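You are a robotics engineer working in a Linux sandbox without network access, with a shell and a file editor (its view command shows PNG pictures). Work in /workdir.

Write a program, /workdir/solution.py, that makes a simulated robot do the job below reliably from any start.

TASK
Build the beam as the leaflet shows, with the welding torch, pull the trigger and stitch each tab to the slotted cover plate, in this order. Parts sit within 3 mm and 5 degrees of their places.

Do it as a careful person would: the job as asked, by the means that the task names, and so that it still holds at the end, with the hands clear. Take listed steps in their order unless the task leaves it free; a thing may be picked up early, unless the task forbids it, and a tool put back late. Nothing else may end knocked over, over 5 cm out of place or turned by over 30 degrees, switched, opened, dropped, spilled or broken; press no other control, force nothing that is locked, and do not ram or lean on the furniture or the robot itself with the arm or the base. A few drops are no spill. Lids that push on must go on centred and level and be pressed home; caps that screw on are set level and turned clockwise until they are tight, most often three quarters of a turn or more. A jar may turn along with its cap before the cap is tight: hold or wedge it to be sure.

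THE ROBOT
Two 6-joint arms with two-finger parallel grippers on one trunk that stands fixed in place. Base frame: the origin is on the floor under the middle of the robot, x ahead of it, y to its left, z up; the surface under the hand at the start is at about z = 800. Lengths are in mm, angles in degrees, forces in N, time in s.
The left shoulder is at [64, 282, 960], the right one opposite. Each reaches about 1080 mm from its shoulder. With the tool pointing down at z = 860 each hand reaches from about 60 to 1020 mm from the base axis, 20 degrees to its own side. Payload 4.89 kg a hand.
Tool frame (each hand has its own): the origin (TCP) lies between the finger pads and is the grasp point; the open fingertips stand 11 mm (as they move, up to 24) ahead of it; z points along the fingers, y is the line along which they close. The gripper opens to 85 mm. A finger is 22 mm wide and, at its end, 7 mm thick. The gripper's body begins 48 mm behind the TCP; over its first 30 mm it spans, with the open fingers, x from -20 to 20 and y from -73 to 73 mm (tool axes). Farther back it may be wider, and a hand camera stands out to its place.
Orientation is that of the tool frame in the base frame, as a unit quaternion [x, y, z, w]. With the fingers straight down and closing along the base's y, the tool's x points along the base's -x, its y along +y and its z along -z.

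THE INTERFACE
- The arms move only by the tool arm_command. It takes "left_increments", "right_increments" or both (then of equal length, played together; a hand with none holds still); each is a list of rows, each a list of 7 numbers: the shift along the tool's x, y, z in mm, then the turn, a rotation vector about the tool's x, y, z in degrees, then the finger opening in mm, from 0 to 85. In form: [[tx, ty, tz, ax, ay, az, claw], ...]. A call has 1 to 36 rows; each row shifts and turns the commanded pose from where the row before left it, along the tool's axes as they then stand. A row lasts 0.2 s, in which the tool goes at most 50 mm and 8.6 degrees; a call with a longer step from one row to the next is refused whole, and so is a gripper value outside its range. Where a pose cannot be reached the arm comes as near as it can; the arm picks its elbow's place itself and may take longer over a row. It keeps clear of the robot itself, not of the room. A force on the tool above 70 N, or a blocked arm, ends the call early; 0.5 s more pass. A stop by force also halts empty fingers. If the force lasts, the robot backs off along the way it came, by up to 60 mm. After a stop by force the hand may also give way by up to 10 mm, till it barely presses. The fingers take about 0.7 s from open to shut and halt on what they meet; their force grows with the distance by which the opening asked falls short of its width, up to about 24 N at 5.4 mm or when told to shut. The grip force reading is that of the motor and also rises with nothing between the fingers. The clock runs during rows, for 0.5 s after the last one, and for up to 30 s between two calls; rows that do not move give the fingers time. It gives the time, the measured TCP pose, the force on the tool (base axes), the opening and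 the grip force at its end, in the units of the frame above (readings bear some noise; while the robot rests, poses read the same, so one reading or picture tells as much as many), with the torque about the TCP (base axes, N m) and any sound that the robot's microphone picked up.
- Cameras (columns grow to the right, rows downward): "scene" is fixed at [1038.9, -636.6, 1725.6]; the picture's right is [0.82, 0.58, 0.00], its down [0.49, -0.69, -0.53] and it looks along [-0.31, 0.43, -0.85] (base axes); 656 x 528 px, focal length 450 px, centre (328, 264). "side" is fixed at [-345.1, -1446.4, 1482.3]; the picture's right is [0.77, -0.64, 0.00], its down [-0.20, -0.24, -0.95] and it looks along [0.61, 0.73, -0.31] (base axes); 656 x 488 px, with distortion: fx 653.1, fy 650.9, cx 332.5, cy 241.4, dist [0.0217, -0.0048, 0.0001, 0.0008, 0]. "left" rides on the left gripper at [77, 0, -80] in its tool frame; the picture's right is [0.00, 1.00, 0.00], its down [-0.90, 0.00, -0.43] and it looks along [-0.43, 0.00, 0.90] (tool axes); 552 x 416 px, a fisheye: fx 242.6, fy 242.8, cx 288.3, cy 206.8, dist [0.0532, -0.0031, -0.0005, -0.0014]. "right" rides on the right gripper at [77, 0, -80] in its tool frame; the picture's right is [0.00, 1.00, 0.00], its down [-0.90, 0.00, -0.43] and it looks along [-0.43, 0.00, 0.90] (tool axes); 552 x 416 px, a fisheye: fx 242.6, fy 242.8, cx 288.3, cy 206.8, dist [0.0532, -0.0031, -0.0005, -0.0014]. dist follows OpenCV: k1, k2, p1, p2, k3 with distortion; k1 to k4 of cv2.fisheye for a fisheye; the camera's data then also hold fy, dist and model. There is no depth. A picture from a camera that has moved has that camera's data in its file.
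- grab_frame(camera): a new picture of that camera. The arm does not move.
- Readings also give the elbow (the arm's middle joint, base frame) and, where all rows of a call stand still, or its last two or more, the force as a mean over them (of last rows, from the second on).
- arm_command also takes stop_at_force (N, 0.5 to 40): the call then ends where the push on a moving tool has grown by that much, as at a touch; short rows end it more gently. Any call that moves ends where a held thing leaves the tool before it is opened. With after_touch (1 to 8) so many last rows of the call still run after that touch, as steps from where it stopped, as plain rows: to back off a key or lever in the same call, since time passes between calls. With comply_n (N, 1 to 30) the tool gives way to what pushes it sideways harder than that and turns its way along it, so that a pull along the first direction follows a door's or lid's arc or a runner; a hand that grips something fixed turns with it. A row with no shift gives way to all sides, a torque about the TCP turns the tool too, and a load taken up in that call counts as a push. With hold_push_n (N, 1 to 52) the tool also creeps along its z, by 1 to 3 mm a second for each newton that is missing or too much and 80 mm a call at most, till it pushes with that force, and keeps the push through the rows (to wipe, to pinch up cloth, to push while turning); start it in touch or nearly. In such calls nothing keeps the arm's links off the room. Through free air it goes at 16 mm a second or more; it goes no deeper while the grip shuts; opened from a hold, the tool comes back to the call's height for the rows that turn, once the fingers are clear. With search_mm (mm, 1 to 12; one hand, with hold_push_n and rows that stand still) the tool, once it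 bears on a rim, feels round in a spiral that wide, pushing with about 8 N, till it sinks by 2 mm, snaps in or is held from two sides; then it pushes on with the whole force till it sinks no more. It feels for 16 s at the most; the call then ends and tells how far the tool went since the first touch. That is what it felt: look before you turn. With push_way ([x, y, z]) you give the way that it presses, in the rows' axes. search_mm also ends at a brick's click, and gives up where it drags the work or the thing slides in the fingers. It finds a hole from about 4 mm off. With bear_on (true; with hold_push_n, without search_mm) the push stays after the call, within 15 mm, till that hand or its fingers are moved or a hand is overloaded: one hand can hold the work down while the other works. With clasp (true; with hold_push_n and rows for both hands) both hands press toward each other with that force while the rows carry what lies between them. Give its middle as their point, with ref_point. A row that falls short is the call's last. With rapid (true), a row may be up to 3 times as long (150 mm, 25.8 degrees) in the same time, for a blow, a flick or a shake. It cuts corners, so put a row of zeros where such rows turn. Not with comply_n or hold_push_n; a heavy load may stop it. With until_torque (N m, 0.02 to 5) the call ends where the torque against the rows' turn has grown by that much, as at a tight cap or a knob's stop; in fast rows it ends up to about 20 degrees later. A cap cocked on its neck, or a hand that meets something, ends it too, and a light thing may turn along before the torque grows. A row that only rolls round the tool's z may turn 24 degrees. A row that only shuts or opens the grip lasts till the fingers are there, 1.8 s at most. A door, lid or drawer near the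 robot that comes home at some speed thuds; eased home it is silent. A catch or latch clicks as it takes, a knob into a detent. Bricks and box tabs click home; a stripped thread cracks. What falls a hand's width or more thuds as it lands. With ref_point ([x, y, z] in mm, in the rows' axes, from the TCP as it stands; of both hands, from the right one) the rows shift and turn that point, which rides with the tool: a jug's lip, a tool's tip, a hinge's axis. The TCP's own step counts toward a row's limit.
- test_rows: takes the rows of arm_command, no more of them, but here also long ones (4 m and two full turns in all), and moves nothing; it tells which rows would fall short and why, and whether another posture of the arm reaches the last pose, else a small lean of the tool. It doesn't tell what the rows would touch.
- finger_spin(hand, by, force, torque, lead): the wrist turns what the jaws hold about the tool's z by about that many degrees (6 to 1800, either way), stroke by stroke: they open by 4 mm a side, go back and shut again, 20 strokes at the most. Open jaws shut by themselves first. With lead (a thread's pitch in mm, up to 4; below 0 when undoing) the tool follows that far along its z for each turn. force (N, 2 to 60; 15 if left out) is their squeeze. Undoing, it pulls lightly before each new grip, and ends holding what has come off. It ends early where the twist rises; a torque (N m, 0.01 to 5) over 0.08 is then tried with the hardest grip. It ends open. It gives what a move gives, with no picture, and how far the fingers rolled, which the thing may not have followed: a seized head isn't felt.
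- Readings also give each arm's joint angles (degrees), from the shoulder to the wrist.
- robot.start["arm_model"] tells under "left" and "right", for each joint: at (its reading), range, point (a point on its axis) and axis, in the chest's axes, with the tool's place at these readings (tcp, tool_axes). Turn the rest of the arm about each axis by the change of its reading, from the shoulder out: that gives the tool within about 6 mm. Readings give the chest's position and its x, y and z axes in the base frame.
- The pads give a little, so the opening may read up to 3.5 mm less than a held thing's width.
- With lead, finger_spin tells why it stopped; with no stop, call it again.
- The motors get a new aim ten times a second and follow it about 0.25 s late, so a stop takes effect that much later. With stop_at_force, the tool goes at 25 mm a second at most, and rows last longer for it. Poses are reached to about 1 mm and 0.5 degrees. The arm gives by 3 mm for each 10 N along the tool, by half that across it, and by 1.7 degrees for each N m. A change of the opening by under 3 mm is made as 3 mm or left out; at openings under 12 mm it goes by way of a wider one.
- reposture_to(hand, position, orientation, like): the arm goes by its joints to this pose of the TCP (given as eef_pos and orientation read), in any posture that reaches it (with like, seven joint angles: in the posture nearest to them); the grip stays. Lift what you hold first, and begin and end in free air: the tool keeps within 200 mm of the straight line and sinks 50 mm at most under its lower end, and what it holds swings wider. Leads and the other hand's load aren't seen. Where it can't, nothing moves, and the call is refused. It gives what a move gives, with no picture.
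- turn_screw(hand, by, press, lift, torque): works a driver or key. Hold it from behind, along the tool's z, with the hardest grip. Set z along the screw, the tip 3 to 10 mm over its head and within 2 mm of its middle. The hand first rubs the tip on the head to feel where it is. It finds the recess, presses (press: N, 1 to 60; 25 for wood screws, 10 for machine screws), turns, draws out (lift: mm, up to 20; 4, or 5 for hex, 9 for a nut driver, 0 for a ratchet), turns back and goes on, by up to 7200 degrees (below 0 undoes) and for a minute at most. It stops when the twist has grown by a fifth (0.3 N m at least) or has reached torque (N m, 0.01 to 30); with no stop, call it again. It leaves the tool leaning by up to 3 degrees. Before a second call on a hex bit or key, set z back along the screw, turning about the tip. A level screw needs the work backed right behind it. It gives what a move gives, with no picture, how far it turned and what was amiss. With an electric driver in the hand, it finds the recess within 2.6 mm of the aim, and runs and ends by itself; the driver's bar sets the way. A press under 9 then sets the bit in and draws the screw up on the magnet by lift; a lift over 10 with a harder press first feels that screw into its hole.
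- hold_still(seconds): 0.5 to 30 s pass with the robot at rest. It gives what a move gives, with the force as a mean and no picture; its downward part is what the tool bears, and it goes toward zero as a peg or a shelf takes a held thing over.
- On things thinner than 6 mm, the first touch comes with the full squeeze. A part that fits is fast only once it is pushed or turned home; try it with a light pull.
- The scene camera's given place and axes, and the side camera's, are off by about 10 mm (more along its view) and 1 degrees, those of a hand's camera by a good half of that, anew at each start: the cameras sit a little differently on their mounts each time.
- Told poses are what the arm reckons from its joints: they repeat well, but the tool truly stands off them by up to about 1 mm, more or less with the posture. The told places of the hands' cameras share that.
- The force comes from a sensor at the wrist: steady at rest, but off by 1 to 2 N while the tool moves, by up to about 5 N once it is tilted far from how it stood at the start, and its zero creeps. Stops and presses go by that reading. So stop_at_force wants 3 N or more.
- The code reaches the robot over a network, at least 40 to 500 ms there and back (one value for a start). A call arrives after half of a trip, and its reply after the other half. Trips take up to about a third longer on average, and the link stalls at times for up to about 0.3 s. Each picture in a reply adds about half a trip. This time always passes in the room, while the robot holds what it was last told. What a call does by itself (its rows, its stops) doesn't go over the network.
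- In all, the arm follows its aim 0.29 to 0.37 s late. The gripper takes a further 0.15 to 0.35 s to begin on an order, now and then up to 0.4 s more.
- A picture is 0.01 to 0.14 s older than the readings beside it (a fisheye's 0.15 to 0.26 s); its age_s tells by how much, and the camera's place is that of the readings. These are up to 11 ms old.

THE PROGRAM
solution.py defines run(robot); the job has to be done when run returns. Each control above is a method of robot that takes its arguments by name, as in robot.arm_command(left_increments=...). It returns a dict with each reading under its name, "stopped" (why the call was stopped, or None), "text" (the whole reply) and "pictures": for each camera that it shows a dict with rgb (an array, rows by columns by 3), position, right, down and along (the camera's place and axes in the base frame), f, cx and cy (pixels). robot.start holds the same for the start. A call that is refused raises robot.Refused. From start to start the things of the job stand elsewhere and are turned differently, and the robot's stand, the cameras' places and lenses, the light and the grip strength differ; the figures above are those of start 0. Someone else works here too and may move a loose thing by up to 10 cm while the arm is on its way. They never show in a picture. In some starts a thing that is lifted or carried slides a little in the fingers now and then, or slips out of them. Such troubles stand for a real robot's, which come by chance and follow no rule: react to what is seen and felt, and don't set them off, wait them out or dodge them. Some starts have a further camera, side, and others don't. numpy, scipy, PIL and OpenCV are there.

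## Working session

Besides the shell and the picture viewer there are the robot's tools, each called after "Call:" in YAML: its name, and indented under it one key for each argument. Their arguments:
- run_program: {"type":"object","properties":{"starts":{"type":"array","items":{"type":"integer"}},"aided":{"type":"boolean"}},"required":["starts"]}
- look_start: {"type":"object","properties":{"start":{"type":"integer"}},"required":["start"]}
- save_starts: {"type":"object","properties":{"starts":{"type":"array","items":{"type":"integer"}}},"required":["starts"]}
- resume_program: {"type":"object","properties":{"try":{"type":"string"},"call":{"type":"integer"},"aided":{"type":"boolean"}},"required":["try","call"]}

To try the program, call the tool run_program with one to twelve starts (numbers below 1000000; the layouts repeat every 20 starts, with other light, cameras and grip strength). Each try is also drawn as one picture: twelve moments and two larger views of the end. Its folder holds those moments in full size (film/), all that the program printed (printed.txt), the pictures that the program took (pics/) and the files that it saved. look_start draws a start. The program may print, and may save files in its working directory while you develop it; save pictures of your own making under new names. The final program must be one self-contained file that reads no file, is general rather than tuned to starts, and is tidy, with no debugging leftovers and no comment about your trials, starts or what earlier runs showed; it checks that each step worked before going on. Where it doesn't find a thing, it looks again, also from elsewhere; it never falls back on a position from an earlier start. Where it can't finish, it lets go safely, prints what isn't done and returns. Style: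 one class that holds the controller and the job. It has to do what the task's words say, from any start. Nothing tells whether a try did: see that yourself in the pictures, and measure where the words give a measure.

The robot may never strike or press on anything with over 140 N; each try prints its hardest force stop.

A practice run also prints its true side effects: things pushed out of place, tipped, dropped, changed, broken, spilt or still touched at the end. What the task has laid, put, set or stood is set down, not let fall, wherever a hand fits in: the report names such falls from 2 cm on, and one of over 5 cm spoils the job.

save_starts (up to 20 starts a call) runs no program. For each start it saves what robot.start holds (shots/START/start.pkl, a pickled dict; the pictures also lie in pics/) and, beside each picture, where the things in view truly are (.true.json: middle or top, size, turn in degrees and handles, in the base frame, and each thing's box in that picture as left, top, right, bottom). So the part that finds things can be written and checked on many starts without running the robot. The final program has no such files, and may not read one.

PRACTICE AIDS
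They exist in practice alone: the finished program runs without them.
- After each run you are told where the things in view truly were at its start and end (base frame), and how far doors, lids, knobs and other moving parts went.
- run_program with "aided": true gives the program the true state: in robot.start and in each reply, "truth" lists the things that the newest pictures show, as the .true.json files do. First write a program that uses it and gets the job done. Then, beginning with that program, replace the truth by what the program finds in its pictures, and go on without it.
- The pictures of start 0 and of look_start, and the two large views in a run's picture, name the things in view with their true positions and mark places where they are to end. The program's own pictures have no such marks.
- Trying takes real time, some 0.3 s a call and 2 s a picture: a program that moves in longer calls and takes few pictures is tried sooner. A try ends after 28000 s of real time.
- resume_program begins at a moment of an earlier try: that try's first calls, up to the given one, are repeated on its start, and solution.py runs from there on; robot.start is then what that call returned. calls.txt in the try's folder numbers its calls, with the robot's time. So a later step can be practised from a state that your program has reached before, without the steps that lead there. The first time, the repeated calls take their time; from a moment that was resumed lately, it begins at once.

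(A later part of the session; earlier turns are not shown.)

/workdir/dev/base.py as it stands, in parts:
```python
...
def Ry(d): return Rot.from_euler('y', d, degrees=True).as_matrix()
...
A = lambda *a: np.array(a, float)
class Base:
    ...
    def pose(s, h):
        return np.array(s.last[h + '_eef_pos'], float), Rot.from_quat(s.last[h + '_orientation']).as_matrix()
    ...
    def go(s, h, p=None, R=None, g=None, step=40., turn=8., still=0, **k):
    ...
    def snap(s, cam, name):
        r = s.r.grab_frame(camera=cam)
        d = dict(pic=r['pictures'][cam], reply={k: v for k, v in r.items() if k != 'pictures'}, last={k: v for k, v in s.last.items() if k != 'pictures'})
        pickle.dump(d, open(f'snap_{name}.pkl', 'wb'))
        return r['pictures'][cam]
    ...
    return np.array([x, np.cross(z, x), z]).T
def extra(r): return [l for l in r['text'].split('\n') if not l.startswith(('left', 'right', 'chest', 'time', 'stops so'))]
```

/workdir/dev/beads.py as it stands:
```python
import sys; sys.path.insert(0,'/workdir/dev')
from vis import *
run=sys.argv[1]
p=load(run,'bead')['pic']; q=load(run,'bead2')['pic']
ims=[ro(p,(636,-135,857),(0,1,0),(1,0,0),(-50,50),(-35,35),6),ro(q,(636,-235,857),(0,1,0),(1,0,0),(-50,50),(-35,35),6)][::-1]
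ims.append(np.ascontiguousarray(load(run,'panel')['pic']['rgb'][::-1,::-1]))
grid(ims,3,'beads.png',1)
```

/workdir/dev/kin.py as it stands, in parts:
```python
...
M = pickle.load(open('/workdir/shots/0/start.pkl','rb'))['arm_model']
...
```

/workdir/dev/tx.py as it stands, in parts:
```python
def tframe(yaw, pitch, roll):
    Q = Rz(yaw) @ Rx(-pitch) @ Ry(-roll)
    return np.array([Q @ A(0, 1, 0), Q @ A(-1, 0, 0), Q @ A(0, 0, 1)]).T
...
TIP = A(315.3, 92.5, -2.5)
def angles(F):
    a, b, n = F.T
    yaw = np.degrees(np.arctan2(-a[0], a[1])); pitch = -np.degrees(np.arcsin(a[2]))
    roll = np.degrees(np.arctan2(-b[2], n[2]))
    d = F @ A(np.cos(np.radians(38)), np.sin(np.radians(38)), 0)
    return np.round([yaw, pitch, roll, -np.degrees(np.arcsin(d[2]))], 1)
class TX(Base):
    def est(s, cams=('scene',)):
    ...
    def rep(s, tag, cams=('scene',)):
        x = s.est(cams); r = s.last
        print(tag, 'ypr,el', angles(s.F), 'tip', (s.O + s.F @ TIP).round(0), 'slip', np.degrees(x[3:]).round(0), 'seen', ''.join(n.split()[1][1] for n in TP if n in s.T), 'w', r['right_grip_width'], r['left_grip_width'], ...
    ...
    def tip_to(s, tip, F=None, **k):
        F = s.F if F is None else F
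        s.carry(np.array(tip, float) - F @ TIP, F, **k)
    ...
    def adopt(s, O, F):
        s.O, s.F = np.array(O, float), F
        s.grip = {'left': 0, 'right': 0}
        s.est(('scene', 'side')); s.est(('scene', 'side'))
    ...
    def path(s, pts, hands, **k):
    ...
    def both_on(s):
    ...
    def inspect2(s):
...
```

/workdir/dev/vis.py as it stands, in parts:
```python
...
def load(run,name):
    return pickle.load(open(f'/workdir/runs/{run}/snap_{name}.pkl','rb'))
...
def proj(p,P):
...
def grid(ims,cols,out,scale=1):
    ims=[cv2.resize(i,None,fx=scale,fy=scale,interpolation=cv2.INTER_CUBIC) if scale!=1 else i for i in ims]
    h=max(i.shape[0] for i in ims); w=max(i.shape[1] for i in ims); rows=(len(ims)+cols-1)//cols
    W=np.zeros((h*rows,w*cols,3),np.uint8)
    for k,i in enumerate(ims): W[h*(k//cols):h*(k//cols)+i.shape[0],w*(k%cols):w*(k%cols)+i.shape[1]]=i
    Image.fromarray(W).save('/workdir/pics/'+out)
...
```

```bash
cd /workdir/dev; python -c "
from kin import *
for h in ('left','right'):
    m=M[h]
    for i in range(7): print(h,i,m['at'][i],m['range'][i],np.round(m['point'][i],0),np.round(m['axis'][i],2))
    print(m['tcp'],m['tool_axes'], [k for k in m])
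"; grep -n "short" -A0 ../runs/016_start0/printed.txt | head; head -20 ../runs/016_start0/printed.txt | cut -c1-250
```

```text
left 0 -1.76 [-170.0, 170.0] [ 60. 420.   0.] [ 0.  0. -1.]
left 1 12.6 [-95.0, 112.0] [ 64. 282.   0.] [-0.03  1.    0.  ]
left 2 0.0 [0.0, 0.0] [ 64. 282.   0.] [0. 0. 0.]
left 3 87.26 [2.0, 164.0] [153. 416. 415.] [-0.03  1.    0.  ]
left 4 99.95 [-66.0, 273.0] [539. 428. 348.] [ 0.03 -1.    0.  ]
left 5 89.96 [-170.0, 170.0] [543. 301. 348.] [1.   0.03 0.  ]
left 6 -1.76 [-175.0, 175.0] [643. 304. 248.] [-0.  0.  1.]
[643.1, 303.6, 105.7] [[-1.0, 0.0001, -0.0015], [0.0001, 1.0, -0.0007], [0.0015, -0.0007, -1.0]] ['at', 'range', 'point', 'axis', 'slides', 'tcp', 'tool_axes']
right 0 -3.34 [-170.0, 170.0] [  60. -420.    0.] [0. 0. 1.]
right 1 -1.53 [-95.0, 112.0] [  68. -282.    0.] [0.06 1.   0.  ]
right 2 0.0 [0.0, 0.0] [  68. -282.    0.] [0. 0. 0.]
right 3 104.89 [2.0, 164.0] [  49. -412.  425.] [0.06 1.   0.  ]
right 4 103.4 [-66.0, 273.0] [ 430. -435.  334.] [-0.06 -1.    0.  ]
right 5 89.94 [-170.0, 170.0] [ 437. -308.  334.] [-1.    0.06 -0.  ]
right 6 -3.34 [-175.0, 175.0] [ 537. -314.  234.] [ 0.  0. -1.]
[537.2, -313.4, 92.3] [[-1.0, 0.0, -0.0007], [0.0, 1.0, 0.0011], [0.0007, 0.0011, -1.0]] ['at', 'range', 'point', 'axis', 'slides', 'tcp', 'tool_axes']
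7:short 0 58 20 time_s: 276.5
--
16:left hand out of reach, approached as far as the arm can: row 1 (row 1: joint 4 at its end (1 is at the shoulder); short by 8.0 mm and 1.0 degrees)
start ypr,el [ 1.2 47.4 31.5 52.9] tip [ 644. -108.  899.] slip [-0. -0.  0.] seen oro w 35.6 40.0 F [3.1, -12.4, -11.5] [-1.9, 12.2, -0.2] Tq [ 0.28 -0.11 -0.17] trig 4.0 ['taken']
off right 4.2 ['the left forearm leant on something, up to 5 N']
STOP stopped in row 4 (right hand): the held thing left the tool; the commanded pose is now the measured one
STOP stopped in row 18 (left hand): the arm was blocked (forearm on something outside); the commanded pose is now the measured one
off left 311.7 ['hardest press of base, trunk or arm so far: 58 N']
off right 321.4 ['hardest press of base, trunk or arm so far: 58 N']
short 0 58 20 time_s: 276.5
left_eef_pos: [572.9, -159.3, 1165.0]
left_orientation: [0.133, -0.271, 0.952, -0.049]
left_force: [2.5, -0.5, 0.0]
left_torque: [-0.09, -0.37, -0.24]
left_grip_width: 0.0
left_finger_force: 19.5
left_joint angles: [33.6, 65.4, 0.0, 59.2, 272.6, 74.7, 136.0]
left_elbow: [378.0, 199.9, 1136.9]
left hand out of reach, approached as far as the arm can: row 1 (row 1: joint 4 at its end (1 is at the shoulder); short by 8.0 mm and 1.0 degrees)
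right_eef_pos: [506.9, -177.6, 1206.9]
right_orientation: [0.565, -0.194, 0.779, -0.188]
right_force: [-1.5, 1.3, 1.0]
right_torque: [0.11, 0.17, -0.23]
```

View /workdir/runs/016_start0/film.png

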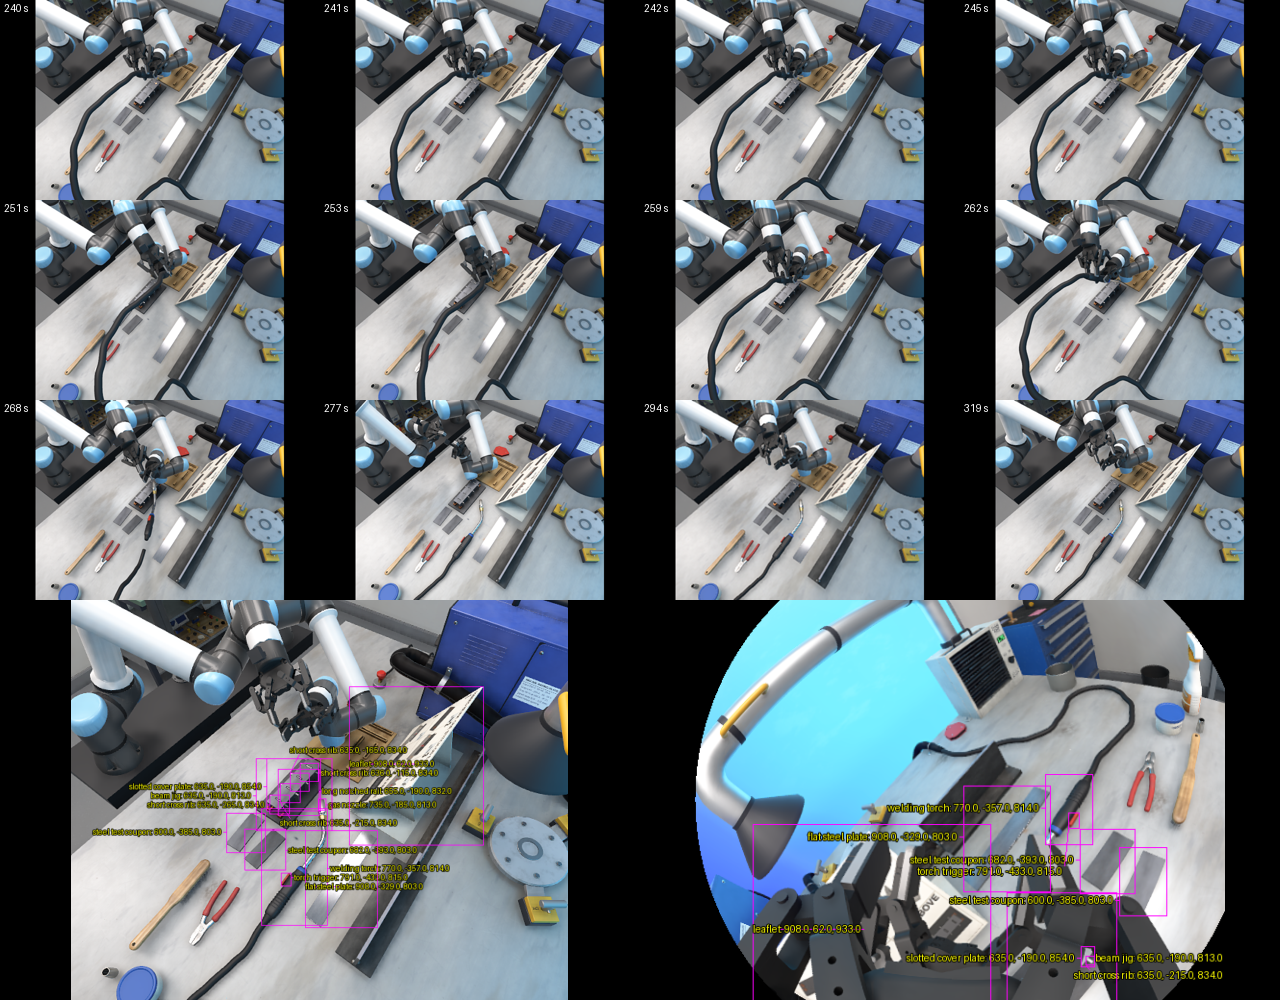

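```bash
cd /workdir; python - <<'EOF'
s=open('dev/base.py').read()
s=s.replace("def extra(r): return [l for l in r['text'].split('\\n') if not l.startswith(('left', 'right', 'chest', 'time', 'stops so'))]",
"def extra(r): return [l[:200] for l in r['text'].split('\\n') if not l.startswith(('left_', 'right_', 'chest', 'time', 'stops so', 'left joints allow', 'right joints allow', 'taken'))]")
open('dev/base.py','w').write(s)
EOF
cat >> dev/tx.py <<'EOF'
    def pivot(s, h, deg):
        p, R = s.aim[h]
        s.go(h, p, R @ Ry(deg), turn=3, still=1)
    def state(s, tag):
        x = s.est(('scene', 'left')); r = s.last
        f = lambda h, k: (s.F.T @ np.array(r[h + k]))
        print(tag, angles(s.F), 'tip', (s.O + s.F @ TIP).round(0), 'slip', np.degrees(x[3:]).round(1), 'w', r['right_grip_width'], r['left_grip_width'], 'Fr', f('right', '_force').round(0), 'Fl', f('left', '_force').round(0), 'Tr', f('right', '_torque').round(2), 'Tl', f('left', '_torque').round(2),
              'hold r', (s.F.T @ (s.pose('right')[0] - s.O)).round(0), 'l', (s.F.T @ (s.pose('left')[0] - s.O)).round(0), extra(r))
        return r['right_grip_width'] > 30 and not any('reach' in l for l in extra(r))
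EOF
cat > dev/e16.py <<'EOF'
def run(robot):
    b = TX(robot); b.quiet = True
    B = ('left', 'right')
    b.adopt((770, -360, 836), tframe(8.3, -7.5, -2.3)); b.state('start')
    for y, p, r, z in ((5, -5, 5, 930), (3, 5, 20, 910), (0, 12, 35, 900), 'pivot', (-5, 18, 50, 900), (-5, 22, 60, 900), (-10, 22, 70, 900), (-10, 18, 80, 900), (-10, 15, 90, 900), (0, 15, 90, 900)) if 0 else ():
        pass
    for q in ((5, -5, 5, 930), (3, 5, 20, 910), (0, 12, 35, 900), 'pivot', (-5, 18, 50, 900), (-5, 22, 60, 900), (-10, 22, 70, 900), (-10, 18, 80, 900), (-10, 15, 90, 900), (0, 15, 90, 900)):
        if q == 'pivot': b.pivot('left', -35)
        else: b.tip_to((640, -109, q[3]), tframe(*q[:3]), hands=B, still=3)
        if not b.state(str(q)): break
EOF
cat dev/base.py dev/tx.py dev/e16.py > solution.py
```

```text
(no output)
```

Call:
resume_program:
  try: "014_start0"
  call: 110
  aided: true

```text
start 0: the program ran to its end; ended at 243 s after 36 calls; force stops 0; side effects: torch trigger is still touched; picture: runs/017_start0/film.png
truly, at the start (base frame, mm): long notched rail middle [665.0, 197.0, 829.0], turned 0.0 degrees; long notched rail middle [665.0, 157.0, 829.0], turned 0.0 degrees; short cross rib middle [584.0, 87.0, 831.0], turned -90.0 degrees; short cross rib middle [638.0, 87.0, 831.0], turned -90.0 degrees; short cross rib middle [692.0, 87.0, 831.0], turned -90.0 degrees; short cross rib middle [746.0, 87.0, 831.0], turned -90.0 degrees; slotted cover plate middle [665.0, -9.0, 827.0], turned 0.0 degrees; welding torch middle [795.0, -341.0, 814.0], turned -144.0 degrees; trigger mode dial middle [780.0, 395.0, 1068.0], turned to 0.0 degrees (shut 0.0, open 70.0); current dial middle [780.0, 515.0, 1068.0], turned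 to 100.0 degrees (shut 0.0, open 200.0); welding magnet middle [605.0, 276.0, 808.0], turned 10.0 degrees; steel test coupon middle [600.0, -385.0, 803.0], turned -86.0 degrees; magnetic earth clamp middle [595.0, 415.0, 831.0], turned -90.0 degrees; welder power switch middle [780.0, 530.0, 985.0], turned to 90.0 degrees (shut 0.0, open 90.0); beam jig middle [635.0, -185.0, 813.0], turned -90.0 degrees; steel test coupon middle [682.0, -393.0, 803.0], turned -94.0 degrees
truly, at the end (base frame, mm): long notched rail middle [615.0, -185.0, 832.0], turned -90.0 degrees; long notched rail middle [655.0, -185.0, 832.0], turned -90.0 degrees; short cross rib middle [636.0, -259.0, 834.0], turned 0.0 degrees; short cross rib middle [636.0, -210.0, 834.0], turned 0.0 degrees; short cross rib middle [635.0, -160.0, 834.0], turned 0.0 degrees; short cross rib middle [634.0, -109.0, 834.0], turned 0.0 degrees; slotted cover plate middle [635.0, -184.0, 854.0], turned -89.0 degrees; welding torch middle [656.0, -283.0, 1022.0], turned -120.0 degrees; torch trigger middle [669.0, -356.0, 1050.0], slid to 4.1 (shut 0.0, open 4.0); gas nozzle middle [637.0, -115.0, 976.0], turned -120.0 degrees; beam jig middle [635.0, -185.0, 813.0], turned -90.0 degrees; steel test coupon middle [682.0, -393.0, 803.0], turned -94.0 degrees; steel test coupon middle [600.0, -385.0, 803.0], turned -86.0 degrees; beam parts board middle [662.0, 90.0, 812.0], turned -92.0 degrees; flat steel plate middle [908.0, -329.0, 803.0], turned -88.0 degrees; pliers middle [683.0, -612.0, 808.0], turned -82.0 degrees
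truly, parts that move: trigger mode dial turns from 0 (shut) to 70 (open) degrees: 0 at the start, 0 to 0 on the way, 0 at the end; current dial turns from 0 (shut) to 200 (open) degrees: 100 at the start, 100 to 100 on the way, 100 at the end; welder power switch turns from 0 (shut) to 90 (open) degrees: 90 at the start, 90 to 90 on the way, 90 at the end; torch trigger slides from 0 (shut) to 4 (open) mm: -0 at the start, -0 to 4.1 on the way, 4.1 at the end
ess of base, trunk or arm so far: 76 N', 'stopped in row 4 (left hand): the arm was blocked (forearm on something outside); the commanded pose is now the measured one']
STOP stopped in row 4 (left hand): the arm was blocked (forearm on something outside); the commanded pose is now the measured one
(-10, 22, 70, 900) [-0.3 10.6 45.8 35.3] tip [ 632. -101.  935.] slip [ 21.4 -14.   -4.7] w 39.5 16.8 Fr [  2.  11. -11.] Fl [ 1. -4.  4.] Tr [-0.1   0.16 -0.03] Tl [ 0.67 -0.59 -0.38] hold r [42.  2.  8.] l [224.  20.  -2.] ['the left forearm leant on something, up to 75 N', 'hardest press of base, trunk or arm so far: 76 N', 'stopped in row 4 (left hand): the arm was blocked (forearm on something outside); the commanded pose is now the measured one']
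STOP stopped in row 4 (left hand): the arm was blocked (forearm on something outside); the commanded pose is now the measured one
(-10, 18, 80, 900) [-0.5  9.6 49.3 36.3] tip [630. -98. 943.] slip [ 28.3 -12.   -3.7] w 39.5 16.8 Fr [  2.  13. -10.] Fl [ 0. -4.  2.] Tr [-0.25  0.07 -0.17] Tl [ 0.62 -0.6  -0.27] hold r [42.  3.  9.] l [223.  21.  -2.] ['the left forearm leant on something, up to 69 N', 'hardest press of base, trunk or arm so far: 76 N', 'stopped in row 4 (left hand): the arm was blocked (forearm on something outside); the commanded pose is now the measured one']
STOP stopped in row 4 (left hand): the arm was blocked (forearm on something outside); the commanded pose is now the measured one
(-10, 15, 90, 900) [-0.5  8.2 53.  36.8] tip [628. -96. 950.] slip [ 35.  -11.2  -3.5] w 39.5 16.8 Fr [  2.  12. -10.] Fl [-0. -4.  3.] Tr [ 0.03  0.06 -0.17] Tl [ 0.6  -0.58 -0.33] hold r [43.  3. 11.] l [223.  21.  -1.] ['the left forearm leant on something, up to 72 N', 'hardest press of base, trunk or arm so far: 76 N', 'stopped in row 4 (left hand): the arm was blocked (forearm on something outside); the commanded pose is now the measured one']
STOP stopped in row 4 (left hand): the arm was blocked (forearm on something outside); the commanded pose is now the measured one
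(0, 15, 90, 900) [ 0.7  6.5 56.4 36.8] tip [627. -93. 957.] slip [33.4 -3.1 -8.1] w 39.5 16.8 Fr [ 2. 14. -9.] Fl [ 1. -5.  3.] Tr [-0.12  0.16 -0.32] Tl [ 0.64 -0.48 -0.35] hold r [44.  3. 12.] l [224.  21.  -1.] ['the left forearm leant on something, up to 68 N', 'hardest press of base, trunk or arm so far: 76 N', 'stopped in row 4 (left hand): the arm was blocked (forearm on something outside); the commanded pose is now the measured one']
```

```bash
cd /workdir; head -8 runs/017_start0/printed.txt | cut -c1-330
```

```text
start [ 8.3 -7.5 -2.3 -7.4] tip [627. -61. 875.] slip [ 0.  0. -0.] w 39.5 15.7 Fr [ 0.  0. -2.] Fl [-1. -1.  1.] Tr [ 0.18 -0.14  0.22] Tl [ 0.09 -0.15 -0.49] hold r [40.  2.  4.] l [226.  23.  -0.] []
(5, -5, 5, 930) [ 5.  -6.   5.2 -1.6] tip [ 640. -109.  933.] slip [-0.1 -1.  -0.1] w 39.5 15.7 Fr [ -1.   1. -12.] Fl [ 1. -1.  2.] Tr [ 0.08 -0.09  0.4 ] Tl [ 0.18 -0.03 -0.56] hold r [40.  2.  4.] l [226.  23.  -0.] []
(3, 5, 20, 910) [ 3.1  4.2 17.6 14.1] tip [ 639. -109.  916.] slip [ 2.4 -0.8 -0.2] w 39.5 15.7 Fr [ -2.   2. -17.] Fl [ 3. -0.  7.] Tr [0.09 0.08 0.13] Tl [ 0.23  0.12 -0.62] hold r [41.  2.  5.] l [226.  23.  -0.] []
(0, 12, 35, 900) [ 0.2 11.6 31.4 28.2] tip [ 637. -108.  904.] slip [ 3.6 -0.4 -0.1] w 39.5 15.7 Fr [  0.   6. -18.] Fl [ 3. -2.  8.] Tr [0.03 0.33 0.09] Tl [ 0.32 -0.09 -0.58] hold r [40.  2.  6.] l [226.  23.  -1.] []
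pivot [ 0.6 11.8 33.9 29.8] tip [ 637. -108.  900.] slip [-2.6 -0.   0.5] w 39.5 16.8 Fr [  5.  10. -12.] Fl [-1. -5.  2.] Tr [-0.32  0.26  0.29] Tl [ 0.79 -0.8  -0.42] hold r [40.  2.  7.] l [224.  21.  -3.] []
STOP stopped in row 4 (left hand): the arm was blocked (forearm on something outside); the commanded pose is now the measured one
(-5, 18, 50, 900) [ 0.4 10.5 38.7 31.5] tip [ 635. -106.  916.] slip [10.  -9.  -1.5] w 39.5 17.1 Fr [  0.  10. -12.] Fl [ 2. -3.  5.] Tr [-0.1   0.06 -0.15] Tl [ 0.55 -0.47 -0.2 ] hold r [41.  2.  8.] l [223.  21.  -2.] ['the left forearm leant on something, up to 77 N', 'hardest press of base, trunk or arm so far: 76 N', 'stop
STOP stopped in row 4 (left hand): the arm was blocked (forearm on something outside); the commanded pose is now the measured one
```

View /workdir/runs/017_start0/film.png

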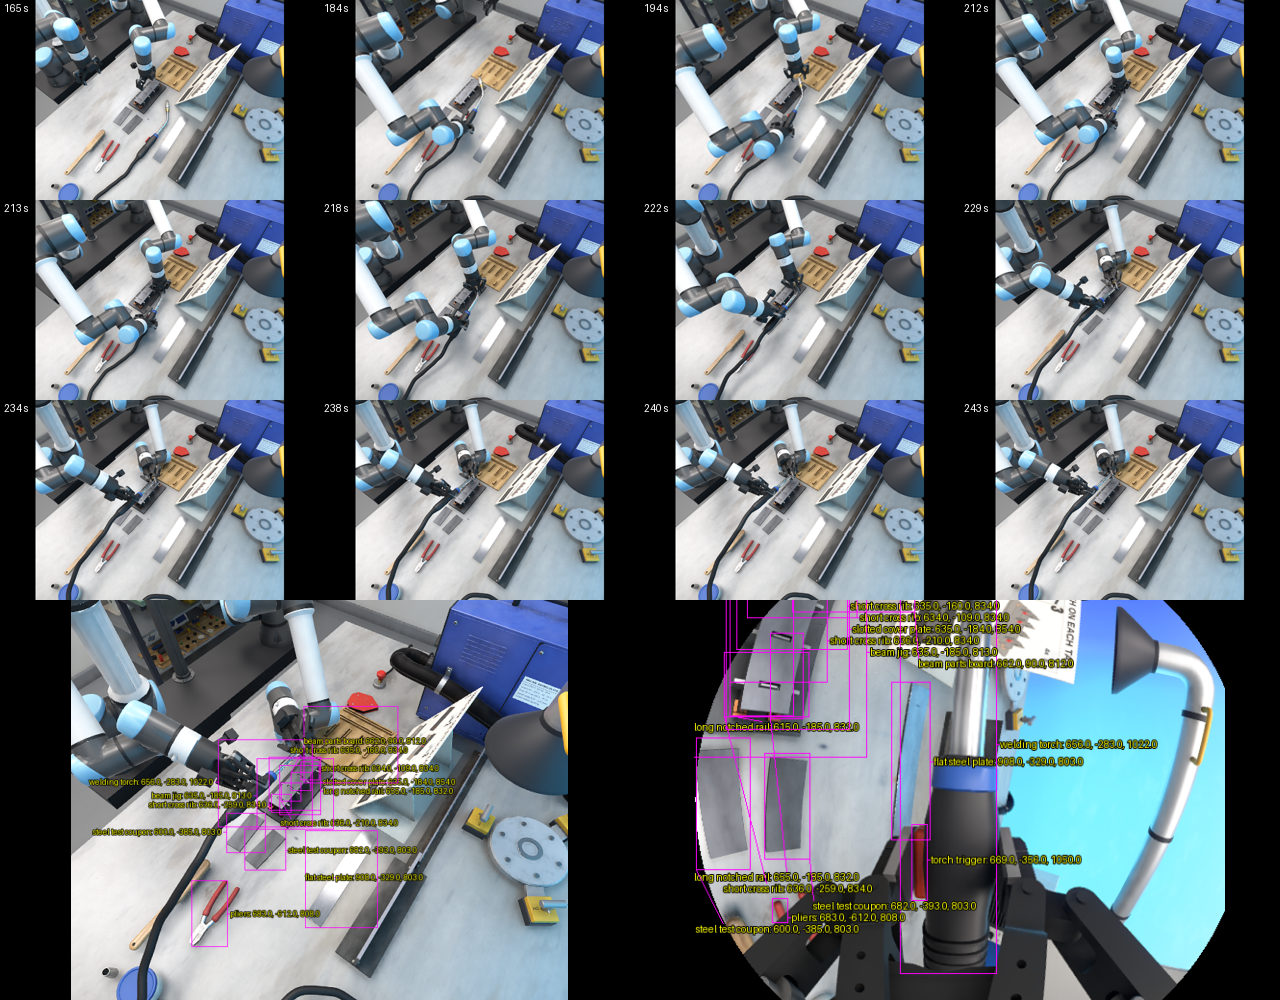

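```bash
cd /workdir; sed -i "s/b.pivot('left', -35)/b.pivot('left', 35)/" dev/e16.py; sed -i "s/return r\['right_grip_width'\] > 30 and not any('reach' in l for l in extra(r))/return r['right_grip_width'] > 30 and not r['stopped'] and not any('reach' in l for l in extra(r))/" dev/tx.py; cat dev/base.py dev/tx.py dev/e16.py > solution.py
```

```text
(no output)
```

Call:
resume_program:
  try: "014_start0"
  call: 110
  aided: true

```text
start 0: the program ran to its end; ended at 234 s after 21 calls; force stops 0; side effects: none; picture: runs/018_start0/film.png
truly, at the start (base frame, mm): long notched rail middle [665.0, 197.0, 829.0], turned 0.0 degrees; long notched rail middle [665.0, 157.0, 829.0], turned 0.0 degrees; short cross rib middle [584.0, 87.0, 831.0], turned -90.0 degrees; short cross rib middle [638.0, 87.0, 831.0], turned -90.0 degrees; short cross rib middle [692.0, 87.0, 831.0], turned -90.0 degrees; short cross rib middle [746.0, 87.0, 831.0], turned -90.0 degrees; slotted cover plate middle [665.0, -9.0, 827.0], turned 0.0 degrees; welding torch middle [795.0, -341.0, 814.0], turned -144.0 degrees; trigger mode dial middle [780.0, 395.0, 1068.0], turned to 0.0 degrees (shut 0.0, open 70.0); current dial middle [780.0, 515.0, 1068.0], turned to 100.0 degrees (shut 0.0, open 200.0); welding magnet middle [605.0, 276.0, 808.0], turned 10.0 degrees; steel test coupon middle [600.0, -385.0, 803.0], turned -86.0 degrees; magnetic earth clamp middle [595.0, 415.0, 831.0], turned -90.0 degrees; welder power switch middle [780.0, 530.0, 985.0], turned to 90.0 degrees (shut 0.0, open 90.0); beam jig middle [635.0, -185.0, 813.0], turned -90.0 degrees; steel test coupon middle [682.0, -393.0, 803.0], turned -94.0 degrees
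truly, at the end (base frame, mm): long notched rail middle [615.0, -185.0, 832.0], turned -90.0 degrees; long notched rail middle [655.0, -185.0, 832.0], turned -90.0 degrees; short cross rib middle [636.0, -259.0, 834.0], turned 0.0 degrees; short cross rib middle [636.0, -210.0, 834.0], turned 0.0 degrees; short cross rib middle [635.0, -160.0, 834.0], turned 0.0 degrees; short cross rib middle [634.0, -109.0, 834.0], turned 0.0 degrees; slotted cover plate middle [635.0, -184.0, 854.0], turned -89.0 degrees; welding torch middle [672.0, -280.0, 934.0], turned -134.0 degrees; gas nozzle middle [608.0, -125.0, 985.0], turned -134.0 degrees; torch trigger middle [706.0, -347.0, 912.0], slid to -0.0 (shut 0.0, open 4.0); beam jig middle [635.0, -185.0, 813.0], turned -90.0 degrees; steel test coupon middle [682.0, -393.0, 803.0], turned -94.0 degrees; steel test coupon middle [600.0, -385.0, 803.0], turned -86.0 degrees; flat steel plate middle [908.0, -329.0, 803.0], turned -88.0 degrees; beam parts board middle [665.0, 85.0, 812.0], turned -90.0 degrees; leaflet middle [908.0, 62.0, 933.0], turned -91.0 degrees
truly, parts that move: trigger mode dial turns from 0 (shut) to 70 (open) degrees: 0 at the start, 0 to 0 on the way, 0 at the end; current dial turns from 0 (shut) to 200 (open) degrees: 100 at the start, 100 to 100 on the way, 100 at the end; welder power switch turns from 0 (shut) to 90 (open) degrees: 90 at the start, 90 to 90 on the way, 90 at the end; torch trigger slides from 0 (shut) to 4 (open) mm: 4.1 at the start, -0 to 4.1 on the way, -0 at the end
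start [ 8.3 -7.5 -2.3 -7.4] tip [627. -61. 875.] slip [ 0.  0. -0.] w 39.5 15.7 Fr [ 0.  0. -2.] Fl [-1. -1.  1.] Tr [ 0.18 -0.14  0.22] Tl [ 0.09 -0.15 -0.49] hold r [40.  2.  4.] l [226.  23.  -0.] []
(5, -5, 5, 930) [ 5.  -5.9  5.2 -1.5] tip [ 640. -109.  933.] slip [-0.2 -0.9 -0. ] w 39.5 15.7 Fr [ -1.   1. -13.] Fl [ 1. -1.  3.] Tr [0.03 0.02 0.33] Tl [ 0.2  -0.05 -0.6 ] hold r [40.  1.  3.] l [226.  23.  -0.] []
(3, 5, 20, 910) [ 3.1  3.9 17.6 13.8] tip [ 639. -108.  916.] slip [ 2.4 -1.1 -0.3] w 39.5 15.7 Fr [ -2.   3. -17.] Fl [ 3. -1.  6.] Tr [ 0.04 -0.02  0.22] Tl [ 0.26  0.02 -0.67] hold r [40.  2.  4.] l [226.  23.  -1.] []
off right 4.3 []
(0, 12, 35, 900) [ 0.1 11.5 31.8 28.4] tip [ 637. -109.  904.] slip [ 3.1 -0.5 -0.1] w 39.5 16.0 Fr [ -1.   5. -18.] Fl [ 4. -1.  7.] Tr [ 0.07  0.32 -0.02] Tl [ 0.34 -0.16 -0.51] hold r [41.  2.  6.] l [226.  22.  -1.] []
pivot [ 0.7 10.1 29.9 26.1] tip [ 634. -108.  913.] slip [ 1.8 -1.5 -0.2] w 39.5 17.6 Fr [ -4.   4. -17.] Fl [7. 0. 8.] Tr [ 0.09  0.15 -0.1 ] Tl [ 0.25  0.01 -0.38] hold r [41.  2.  7.] l [228.  23.  -7.] []
STOP stopped in row 11 (right hand): the held thing left the tool; the commanded pose is now the measured one
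(-5, 18, 50, 900) [ 12.1 -20.2  14.2  -7.5] tip [ 585. -105.  988.] slip [ 34.5 -42.1  -5.5] w 0.0 21.3 Fr [ 1.  2. -1.] Fl [-3. -0. -4.] Tr [-0.31  0.13 -0.11] Tl [ 0.36 -0.06 -0.65] hold r [102.  25. 140.] l [214.  14. -12.] ['stopped in row 11 (right hand): the held thing left the tool; the commanded pose is now the measured one']
```

```bash
cd /workdir; cat > dev/e17.py <<'EOF'
def run(robot):
    b = TX(robot); b.quiet = True
    b.adopt((770, -360, 836), tframe(8.3, -7.5, -2.3)); b.state('start'); print(b.last['right_finger_force'], b.last['left_finger_force'])
    a = b.F[:, 0].copy()
    def show(t):
        r = b.last; f = lambda h, k: (b.F.T @ np.array(r[h + k]))
        print(t, 'w', r['right_grip_width'], r['left_grip_width'], 'Fr', f('right', '_force').round(0), 'Fl', f('left', '_force').round(0), 'Tr', f('right', '_torque').round(2), 'Tl', f('left', '_torque').round(2), extra(r))
    # twist the right hand about the handle
    def twist(deg):
        p, R = b.aim['right']; c = b.O + b.F @ A(44, 0, 0); Q = Rot.from_rotvec(b.F[:, 0] * np.radians(deg)).as_matrix()
        b.go('right', c + Q @ (p - c), Q @ R, turn=2, still=2)
    for d in (5, 5, 5, 5, -5, -5, -5, -5): twist(d); b.state('tw%d' % d)
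    for i in range(7):
        b.go('right', b.aim['right'][0] - 4 * a, step=2, still=2); show('pull%d' % i)
    b.state('end')
EOF
cat dev/base.py dev/tx.py dev/e17.py > solution.py
```

```text
(no output)
```

Call:
resume_program:
  try: "014_start0"
  call: 110
  aided: true

```text
start 0: the program ran to its end; ended at 247 s after 39 calls; force stops 0; side effects: torch trigger is still touched; picture: runs/019_start0/film.png
truly, at the start (base frame, mm): long notched rail middle [665.0, 197.0, 829.0], turned 0.0 degrees; long notched rail middle [665.0, 157.0, 829.0], turned 0.0 degrees; short cross rib middle [584.0, 87.0, 831.0], turned -90.0 degrees; short cross rib middle [638.0, 87.0, 831.0], turned -90.0 degrees; short cross rib middle [692.0, 87.0, 831.0], turned -90.0 degrees; short cross rib middle [746.0, 87.0, 831.0], turned -90.0 degrees; slotted cover plate middle [665.0, -9.0, 827.0], turned 0.0 degrees; welding torch middle [795.0, -341.0, 814.0], turned -144.0 degrees; trigger mode dial middle [780.0, 395.0, 1068.0], turned to 0.0 degrees (shut 0.0, open 70.0); current dial middle [780.0, 515.0, 1068.0], turned to 100.0 degrees (shut 0.0, open 200.0); welding magnet middle [605.0, 276.0, 808.0], turned 10.0 degrees; steel test coupon middle [600.0, -385.0, 803.0], turned -86.0 degrees; magnetic earth clamp middle [595.0, 415.0, 831.0], turned -90.0 degrees; welder power switch middle [780.0, 530.0, 985.0], turned to 90.0 degrees (shut 0.0, open 90.0); beam jig middle [635.0, -185.0, 813.0], turned -90.0 degrees; steel test coupon middle [682.0, -393.0, 803.0], turned -94.0 degrees
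truly, at the end (base frame, mm): long notched rail middle [615.0, -185.0, 832.0], turned -90.0 degrees; long notched rail middle [655.0, -185.0, 832.0], turned -90.0 degrees; short cross rib middle [636.0, -259.0, 834.0], turned 0.0 degrees; short cross rib middle [636.0, -210.0, 834.0], turned 0.0 degrees; short cross rib middle [635.0, -160.0, 834.0], turned 0.0 degrees; short cross rib middle [634.0, -109.0, 834.0], turned 0.0 degrees; slotted cover plate middle [635.0, -184.0, 854.0], turned -89.0 degrees; welding torch middle [707.0, -259.0, 848.0], turned -134.0 degrees; torch trigger middle [740.0, -330.0, 837.0], slid to 4.1 (shut 0.0, open 4.0); gas nozzle middle [654.0, -93.0, 871.0], turned -134.0 degrees; beam jig middle [635.0, -185.0, 813.0], turned -90.0 degrees; steel test coupon middle [682.0, -393.0, 803.0], turned -94.0 degrees; flat steel plate middle [908.0, -329.0, 803.0], turned -88.0 degrees; steel test coupon middle [600.0, -385.0, 803.0], turned -86.0 degrees; beam parts board middle [665.0, 85.0, 812.0], turned -90.0 degrees; pliers middle [683.0, -612.0, 808.0], turned -82.0 degrees
truly, parts that move: trigger mode dial turns from 0 (shut) to 70 (open) degrees: 0 at the start, 0 to 0 on the way, 0 at the end; current dial turns from 0 (shut) to 200 (open) degrees: 100 at the start, 100 to 100 on the way, 100 at the end; welder power switch turns from 0 (shut) to 90 (open) degrees: 90 at the start, 90 to 90 on the way, 90 at the end; torch trigger slides from 0 (shut) to 4 (open) mm: 4.1 at the start, 4.1 to 4.1 on the way, 4.1 at the end
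.5 15.7 Fr [ 0. -0. -2.] Fl [-1. -1.  1.] Tr [0.09 0.04 0.18] Tl [ 0.14 -0.09 -0.54] hold r [40.  2.  4.] l [226.  23.  -0.] []
tw5 [  8.3  -6.8 -11.6 -12.5] tip [628. -63. 886.] slip [ 4.1  0.2 -0. ] w 39.5 15.7 Fr [-1.  1. -3.] Fl [-1. -1.  1.] Tr [-0.04  0.04  0.29] Tl [ 0.14 -0.16 -0.57] hold r [40.  2.  4.] l [226.  23.  -1.] []
tw5 [  8.6  -6.4 -16.9 -15.4] tip [629. -63. 892.] slip [5.3 0.4 0.1] w 39.5 16.0 Fr [ 0.  0. -2.] Fl [-1. -1.  1.] Tr [-0.07  0.15  0.37] Tl [ 0.2  -0.26 -0.58] hold r [40.  2.  3.] l [226.  23.  -0.] []
tw5 [  8.7  -6.  -21.1 -17.6] tip [631. -64. 896.] slip [ 4.2  0.4 -0. ] w 39.5 16.0 Fr [-0.  0. -2.] Fl [-1. -1.  1.] Tr [-0.16  0.18  0.53] Tl [ 0.25 -0.26 -0.67] hold r [40.  2.  4.] l [227.  23.  -0.] []
tw-5 [  8.4  -6.6 -16.2 -15.2] tip [629. -63. 892.] slip [-4.8 -0.6 -0.1] w 39.5 16.0 Fr [-1.  1. -3.] Fl [-0. -1.  1.] Tr [-0.08 -0.05  0.27] Tl [ 0.15 -0.16 -0.47] hold r [40.  2.  4.] l [227.  23.  -1.] []
tw-5 [  8.3  -6.8 -11.6 -12.5] tip [628. -62. 886.] slip [-4.6 -0.2  0. ] w 39.5 16.0 Fr [-2. -0. -2.] Fl [ 0. -1.  1.] Tr [0.09 0.01 0.42] Tl [ 0.1  -0.13 -0.53] hold r [40.  2.  4.] l [226.  23.  -0.] []
tw-5 [ 8.1 -7.3 -6.3 -9.6] tip [627. -61. 880.] slip [-5.4 -0.5 -0.1] w 39.5 15.7 Fr [-2. -0. -2.] Fl [ 0. -1.  1.] Tr [ 0.16 -0.35  0.24] Tl [ 0.11  0.07 -0.52] hold r [40.  2.  4.] l [226.  23.  -1.] []
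tw-5 [ 8.1 -7.5 -1.7 -6.9] tip [627. -61. 874.] slip [-4.6 -0.1 -0. ] w 39.5 15.7 Fr [-1.  0. -3.] Fl [ 1. -1.  1.] Tr [ 0.15 -0.16  0.16] Tl [ 0.13  0.01 -0.49] hold r [40.  2.  4.] l [227.  23.   0.] []
pull0 w 39.5 15.7 Fr [ 6.  1. -2.] Fl [-4. -1.  1.] Tr [0.25 0.04 0.14] Tl [ 0.1   0.02 -0.48] []
pull1 w 39.5 15.7 Fr [11.  2. -1.] Fl [-9. -2.  1.] Tr [ 0.3  -0.25  0.39] Tl [ 0.05 -0.08 -0.57] []
pull2 w 39.5 15.7 Fr [17.  2. -1.] Fl [-15.  -3.   1.] Tr [ 0.31 -0.11  0.27] Tl [ 0.12 -0.12 -0.52] []
pull3 w 39.2 15.7 Fr [20.  3.  1.] Fl [-19.  -4.   1.] Tr [ 0.23 -0.27  0.35] Tl [ 0.13 -0.15 -0.55] []
pull4 w 39.5 15.7 Fr [22.  3. -0.] Fl [-20.  -3.   1.] Tr [ 0.18 -0.09  0.09] Tl [ 0.15 -0.08 -0.52] []
pull5 w 39.5 15.7 Fr [24.  1. -0.] Fl [-21.  -2.   1.] Tr [ 0.22 -0.03  0.  ] Tl [ 0.17 -0.07 -0.53] []
pull6 w 39.5 16.0 Fr [24.  1. -1.] Fl [-21.  -2.   1.] Tr [ 0.17 -0.11 -0.12] Tl [ 0.13 -0.03 -0.53] []
end [ 7.4 -7.2 -4.6 -8.5] tip [632. -72. 875.] slip [ 2.8  0.2 -0.7] w 39.5 16.0 Fr [24.  1. -1.] Fl [-21.  -2.   1.] Tr [ 0.17 -0.11 -0.11] Tl [ 0.13 -0.06 -0.53] hold r [36.  1.  3.] l [232.  27.   1.] []
```

```bash
cd /workdir; head -30 runs/015_start0/calls.txt | tail -3; sed -n 84,112p runs/015_start0/calls.txt | tr '\n' ';'; cat > dev/e18.py <<'EOF'
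def run(robot):
    b = TX(robot); b.quiet = True
    B = ('left', 'right'); C = ('scene', 'left')
    b.both_on()
    y = -109
    for i, (p, r) in enumerate(((18, 28), (23, 30), (29, 31), (35, 32), (42, 33))):
        b.tip_to((627, y, 885), tframe(-4, p, r), hands=B, still=1); b.est(C)
        b.tip_to((627, y, 868), tframe(-4, p, r), hands=B, still=1); b.est(C)
        b.tip_to((627, y, 864), hands=B, still=1, n=1); b.rep('at', C)
        b.path([(A(627, y, 856.5), 3), (A(627, y, 856.5), 3), (A(645, y, 856.5), 18), (A(645, y, 856.5), 2), (A(660, y, 900), 3)], B)
        b.snap('scene', 's%d' % i)
    b.inspect2()
EOF
cat dev/base.py dev/tx.py dev/e18.py > solution.py
cat > dev/glow.py <<'EOF'
import sys,glob; sys.path.insert(0,'/workdir/dev')
from vis import *
run=sys.argv[1]; ims=[]
for f in sorted(glob.glob(f'/workdir/runs/{run}/snap_s*.pkl')):
    p=pickle.load(open(f,'rb'))['pic']; q=proj(p,[636,-150,857]).astype(int)
    ims.append(cv2.resize(p['rgb'][q[1]-45:q[1]+35,q[0]-40:q[0]+40],None,fx=4,fy=4,interpolation=cv2.INTER_CUBIC))
grid(ims,6,'glow.png',1)
EOF
```

```text
28 53.8 s arm_command
29 56.4 s arm_command
30 58.0 s arm_command
84 173.0 s arm_command;85 175.0 s arm_command;86 177.6 s arm_command;87 178.8 s arm_command;88 180.7 s arm_command;89 182.3 s arm_command;90 182.7 s grab_frame;91 185.6 s arm_command;92 185.8 s grab_frame;93 189.3 s arm_command;94 191.9 s arm_command;95 194.6 s arm_command;96 197.0 s arm_command;97 197.2 s grab_frame;98 197.6 s grab_frame;99 200.1 s arm_command;100 200.3 s grab_frame;101 200.7 s grab_frame;102 203.2 s arm_command;103 203.4 s grab_frame;104 203.8 s grab_frame;105 210.4 s arm_command;106 210.6 s grab_frame;107 211.0 s grab_frame;108 211.3 s grab_frame;109 213.8 s arm_command;110 214.1 s grab_frame;111 214.4 s grab_frame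;112 215.9 s arm_command;
```

Call:
resume_program:
  try: "006_start0"
  call: 83
  aided: true

```text
start 0: the program ran to its end; ended at 290 s after 81 calls; force stops 0; side effects: pressed on hose pack with the arm or base; picture: runs/020_start0/film.png
truly, at the start (base frame, mm): long notched rail middle [665.0, 197.0, 829.0], turned 0.0 degrees; long notched rail middle [665.0, 157.0, 829.0], turned 0.0 degrees; short cross rib middle [584.0, 87.0, 831.0], turned -90.0 degrees; short cross rib middle [638.0, 87.0, 831.0], turned -90.0 degrees; short cross rib middle [692.0, 87.0, 831.0], turned -90.0 degrees; short cross rib middle [746.0, 87.0, 831.0], turned -90.0 degrees; slotted cover plate middle [665.0, -9.0, 827.0], turned 0.0 degrees; welding torch middle [795.0, -341.0, 814.0], turned -144.0 degrees; trigger mode dial middle [780.0, 395.0, 1068.0], turned to 0.0 degrees (shut 0.0, open 70.0); current dial middle [780.0, 515.0, 1068.0], turned to 100.0 degrees (shut 0.0, open 200.0); welding magnet middle [605.0, 276.0, 808.0], turned 10.0 degrees; steel test coupon middle [600.0, -385.0, 803.0], turned -86.0 degrees; magnetic earth clamp middle [595.0, 415.0, 831.0], turned -90.0 degrees; welder power switch middle [780.0, 530.0, 985.0], turned to 90.0 degrees (shut 0.0, open 90.0); beam jig middle [635.0, -185.0, 813.0], turned -90.0 degrees; steel test coupon middle [682.0, -393.0, 803.0], turned -94.0 degrees
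truly, at the end (base frame, mm): long notched rail middle [615.0, -185.0, 832.0], turned -90.0 degrees; long notched rail middle [655.0, -185.0, 832.0], turned -90.0 degrees; short cross rib middle [636.0, -259.0, 834.0], turned 0.0 degrees; short cross rib middle [636.0, -210.0, 834.0], turned 0.0 degrees; short cross rib middle [636.0, -160.0, 834.0], turned 1.0 degrees; short cross rib middle [635.0, -110.0, 834.0], turned 0.0 degrees; slotted cover plate middle [635.0, -185.0, 854.0], turned -90.0 degrees; welding torch middle [739.0, -285.0, 814.0], turned -144.0 degrees; beam parts board middle [665.0, 85.0, 812.0], turned -90.0 degrees; welding magnet middle [605.0, 276.0, 808.0], turned 10.0 degrees; gas nozzle middle [716.0, -111.0, 813.0], turned -145.0 degrees; magnetic earth clamp middle [595.0, 415.0, 831.0], turned -90.0 degrees; beam jig middle [635.0, -185.0, 813.0], turned -90.0 degrees; torch trigger middle [755.0, -362.0, 815.0], slid to -0.0 (shut 0.0, open 4.0); leaflet middle [908.0, 62.0, 933.0], turned -91.0 degrees; steel test coupon middle [682.0, -393.0, 803.0], turned -94.0 degrees
truly, parts that move: trigger mode dial turns from 0 (shut) to 70 (open) degrees: 0 at the start, 0 to 0 on the way, 0 at the end; current dial turns from 0 (shut) to 200 (open) degrees: 100 at the start, 100 to 100 on the way, 100 at the end; welder power switch turns from 0 (shut) to 90 (open) degrees: 90 at the start, 90 to 90 on the way, 90 at the end; torch trigger slides from 0 (shut) to 4 (open) mm: -0 at the start, -0 to 4 on the way, -0 at the end
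pressed ypr,el [ 2.4 -3.9 18.9  8.4] tip [644. -92. 908.] slip [ 0. -1.  0.] seen oro w 35.6 40.0 F [-5.0, 0.9, -10.4] [6.0, -0.1, 1.4] Tq [0.31 0.07 0.24] trig 4.0 ['heard: click']
off left 5.5 []
off right 4.5 []
off left 5.0 []
off right 4.9 []
off left 4.6 []
off right 5.2 []
at ypr,el [-3.9 17.5 27.4 30.5] tip [ 627. -109.  865.] slip [-0. -0. -0.] seen oro w 35.6 39.5 F [3.2, -7.1, -16.5] [-1.6, 8.2, 7.0] Tq [0.08 0.08 0.05] trig 4.0 []
off left 4.3 []
off right 5.0 []
off left 4.9 []
off right 4.4 []
off left 4.5 []
off right 4.8 []
at ypr,el [-3.9 23.  29.4 35.9] tip [ 627. -109.  864.] slip [ 0. -0. -0.] seen oro w 35.6 40.0 F [2.2, -5.6, -15.8] [-0.3, 7.6, 6.7] Tq [0.27 0.   0.09] trig 4.0 []
off right 6.3 []
off right 5.7 []
off right 5.9 []
at ypr,el [-4.5 29.2 31.3 41.6] tip [ 628. -109.  863.] slip [-1.  0. -0.] seen oro w 35.6 40.0 F [3.9, -6.3, -15.2] [-2.0, 7.9, 5.2] Tq [0.25 0.16 0.01] trig 4.0 []
off right 6.8 []
off right 6.9 []
off right 6.7 []
at ypr,el [-3.9 34.9 32.  45.9] tip [ 627. -108.  865.] slip [ 0. -0. -0.] seen oro w 35.6 40.0 F [2.6, -7.8, -15.3] [-0.6, 7.3, 5.3] Tq [ 0.1  -0.15  0.02] trig 4.0 []
off right 7.2 []
off right 7.2 []
off right 7.1 []
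at ypr,el [-4.1 42.  33.2 51.1] tip [ 626. -109.  864.] slip [0. 0. 0.] seen oro w 36.1 40.0 F [3.5, -8.1, -14.0] [-0.4, 8.1, 3.7] Tq [ 0.43 -0.18  0.17] trig 4.0 []
STOP stopped in row 3 (right hand): the held thing left the tool; the commanded pose is now the measured one
go left [ 693.4 -185.  1095.4] err [  7.37 -30.91   4.97] [ 0.25  0.34 -0.27] F [1.2, 0.1, -0.4] w 62.4 t 275.1
STOP stopped in row 4 (left hand): the arm was blocked (forearm on something outside); the commanded pose is now the measured one
go left [ 635.  -165.1  887.7] err [-79.7  178.96 186.75] [-52.2   99.71 117.77] F [1.1, 0.6, -0.4] w 85.1 t 282.5
STOP stopped in row 3 (left hand): the arm was blocked (forearm on something outside); the commanded pose is now the measured one
go left [ 635.  -259.3  892.4] err [-89.6  270.48 162.19] [-46.8  104.8  105.53] F [1.3, 0.1, -0.4] w 85.1 t 284.8
```

```bash
cd /workdir; python dev/glow.py 020_start0; python dev/beads.py 020_start0; python -c "
import sys; sys.path.insert(0,'dev')
from vis import *
grid([np.array(Image.open('pics/'+n)) for n in ('glow.png','beads.png')],1,'gb.png')"
```

```text
(no output)
```

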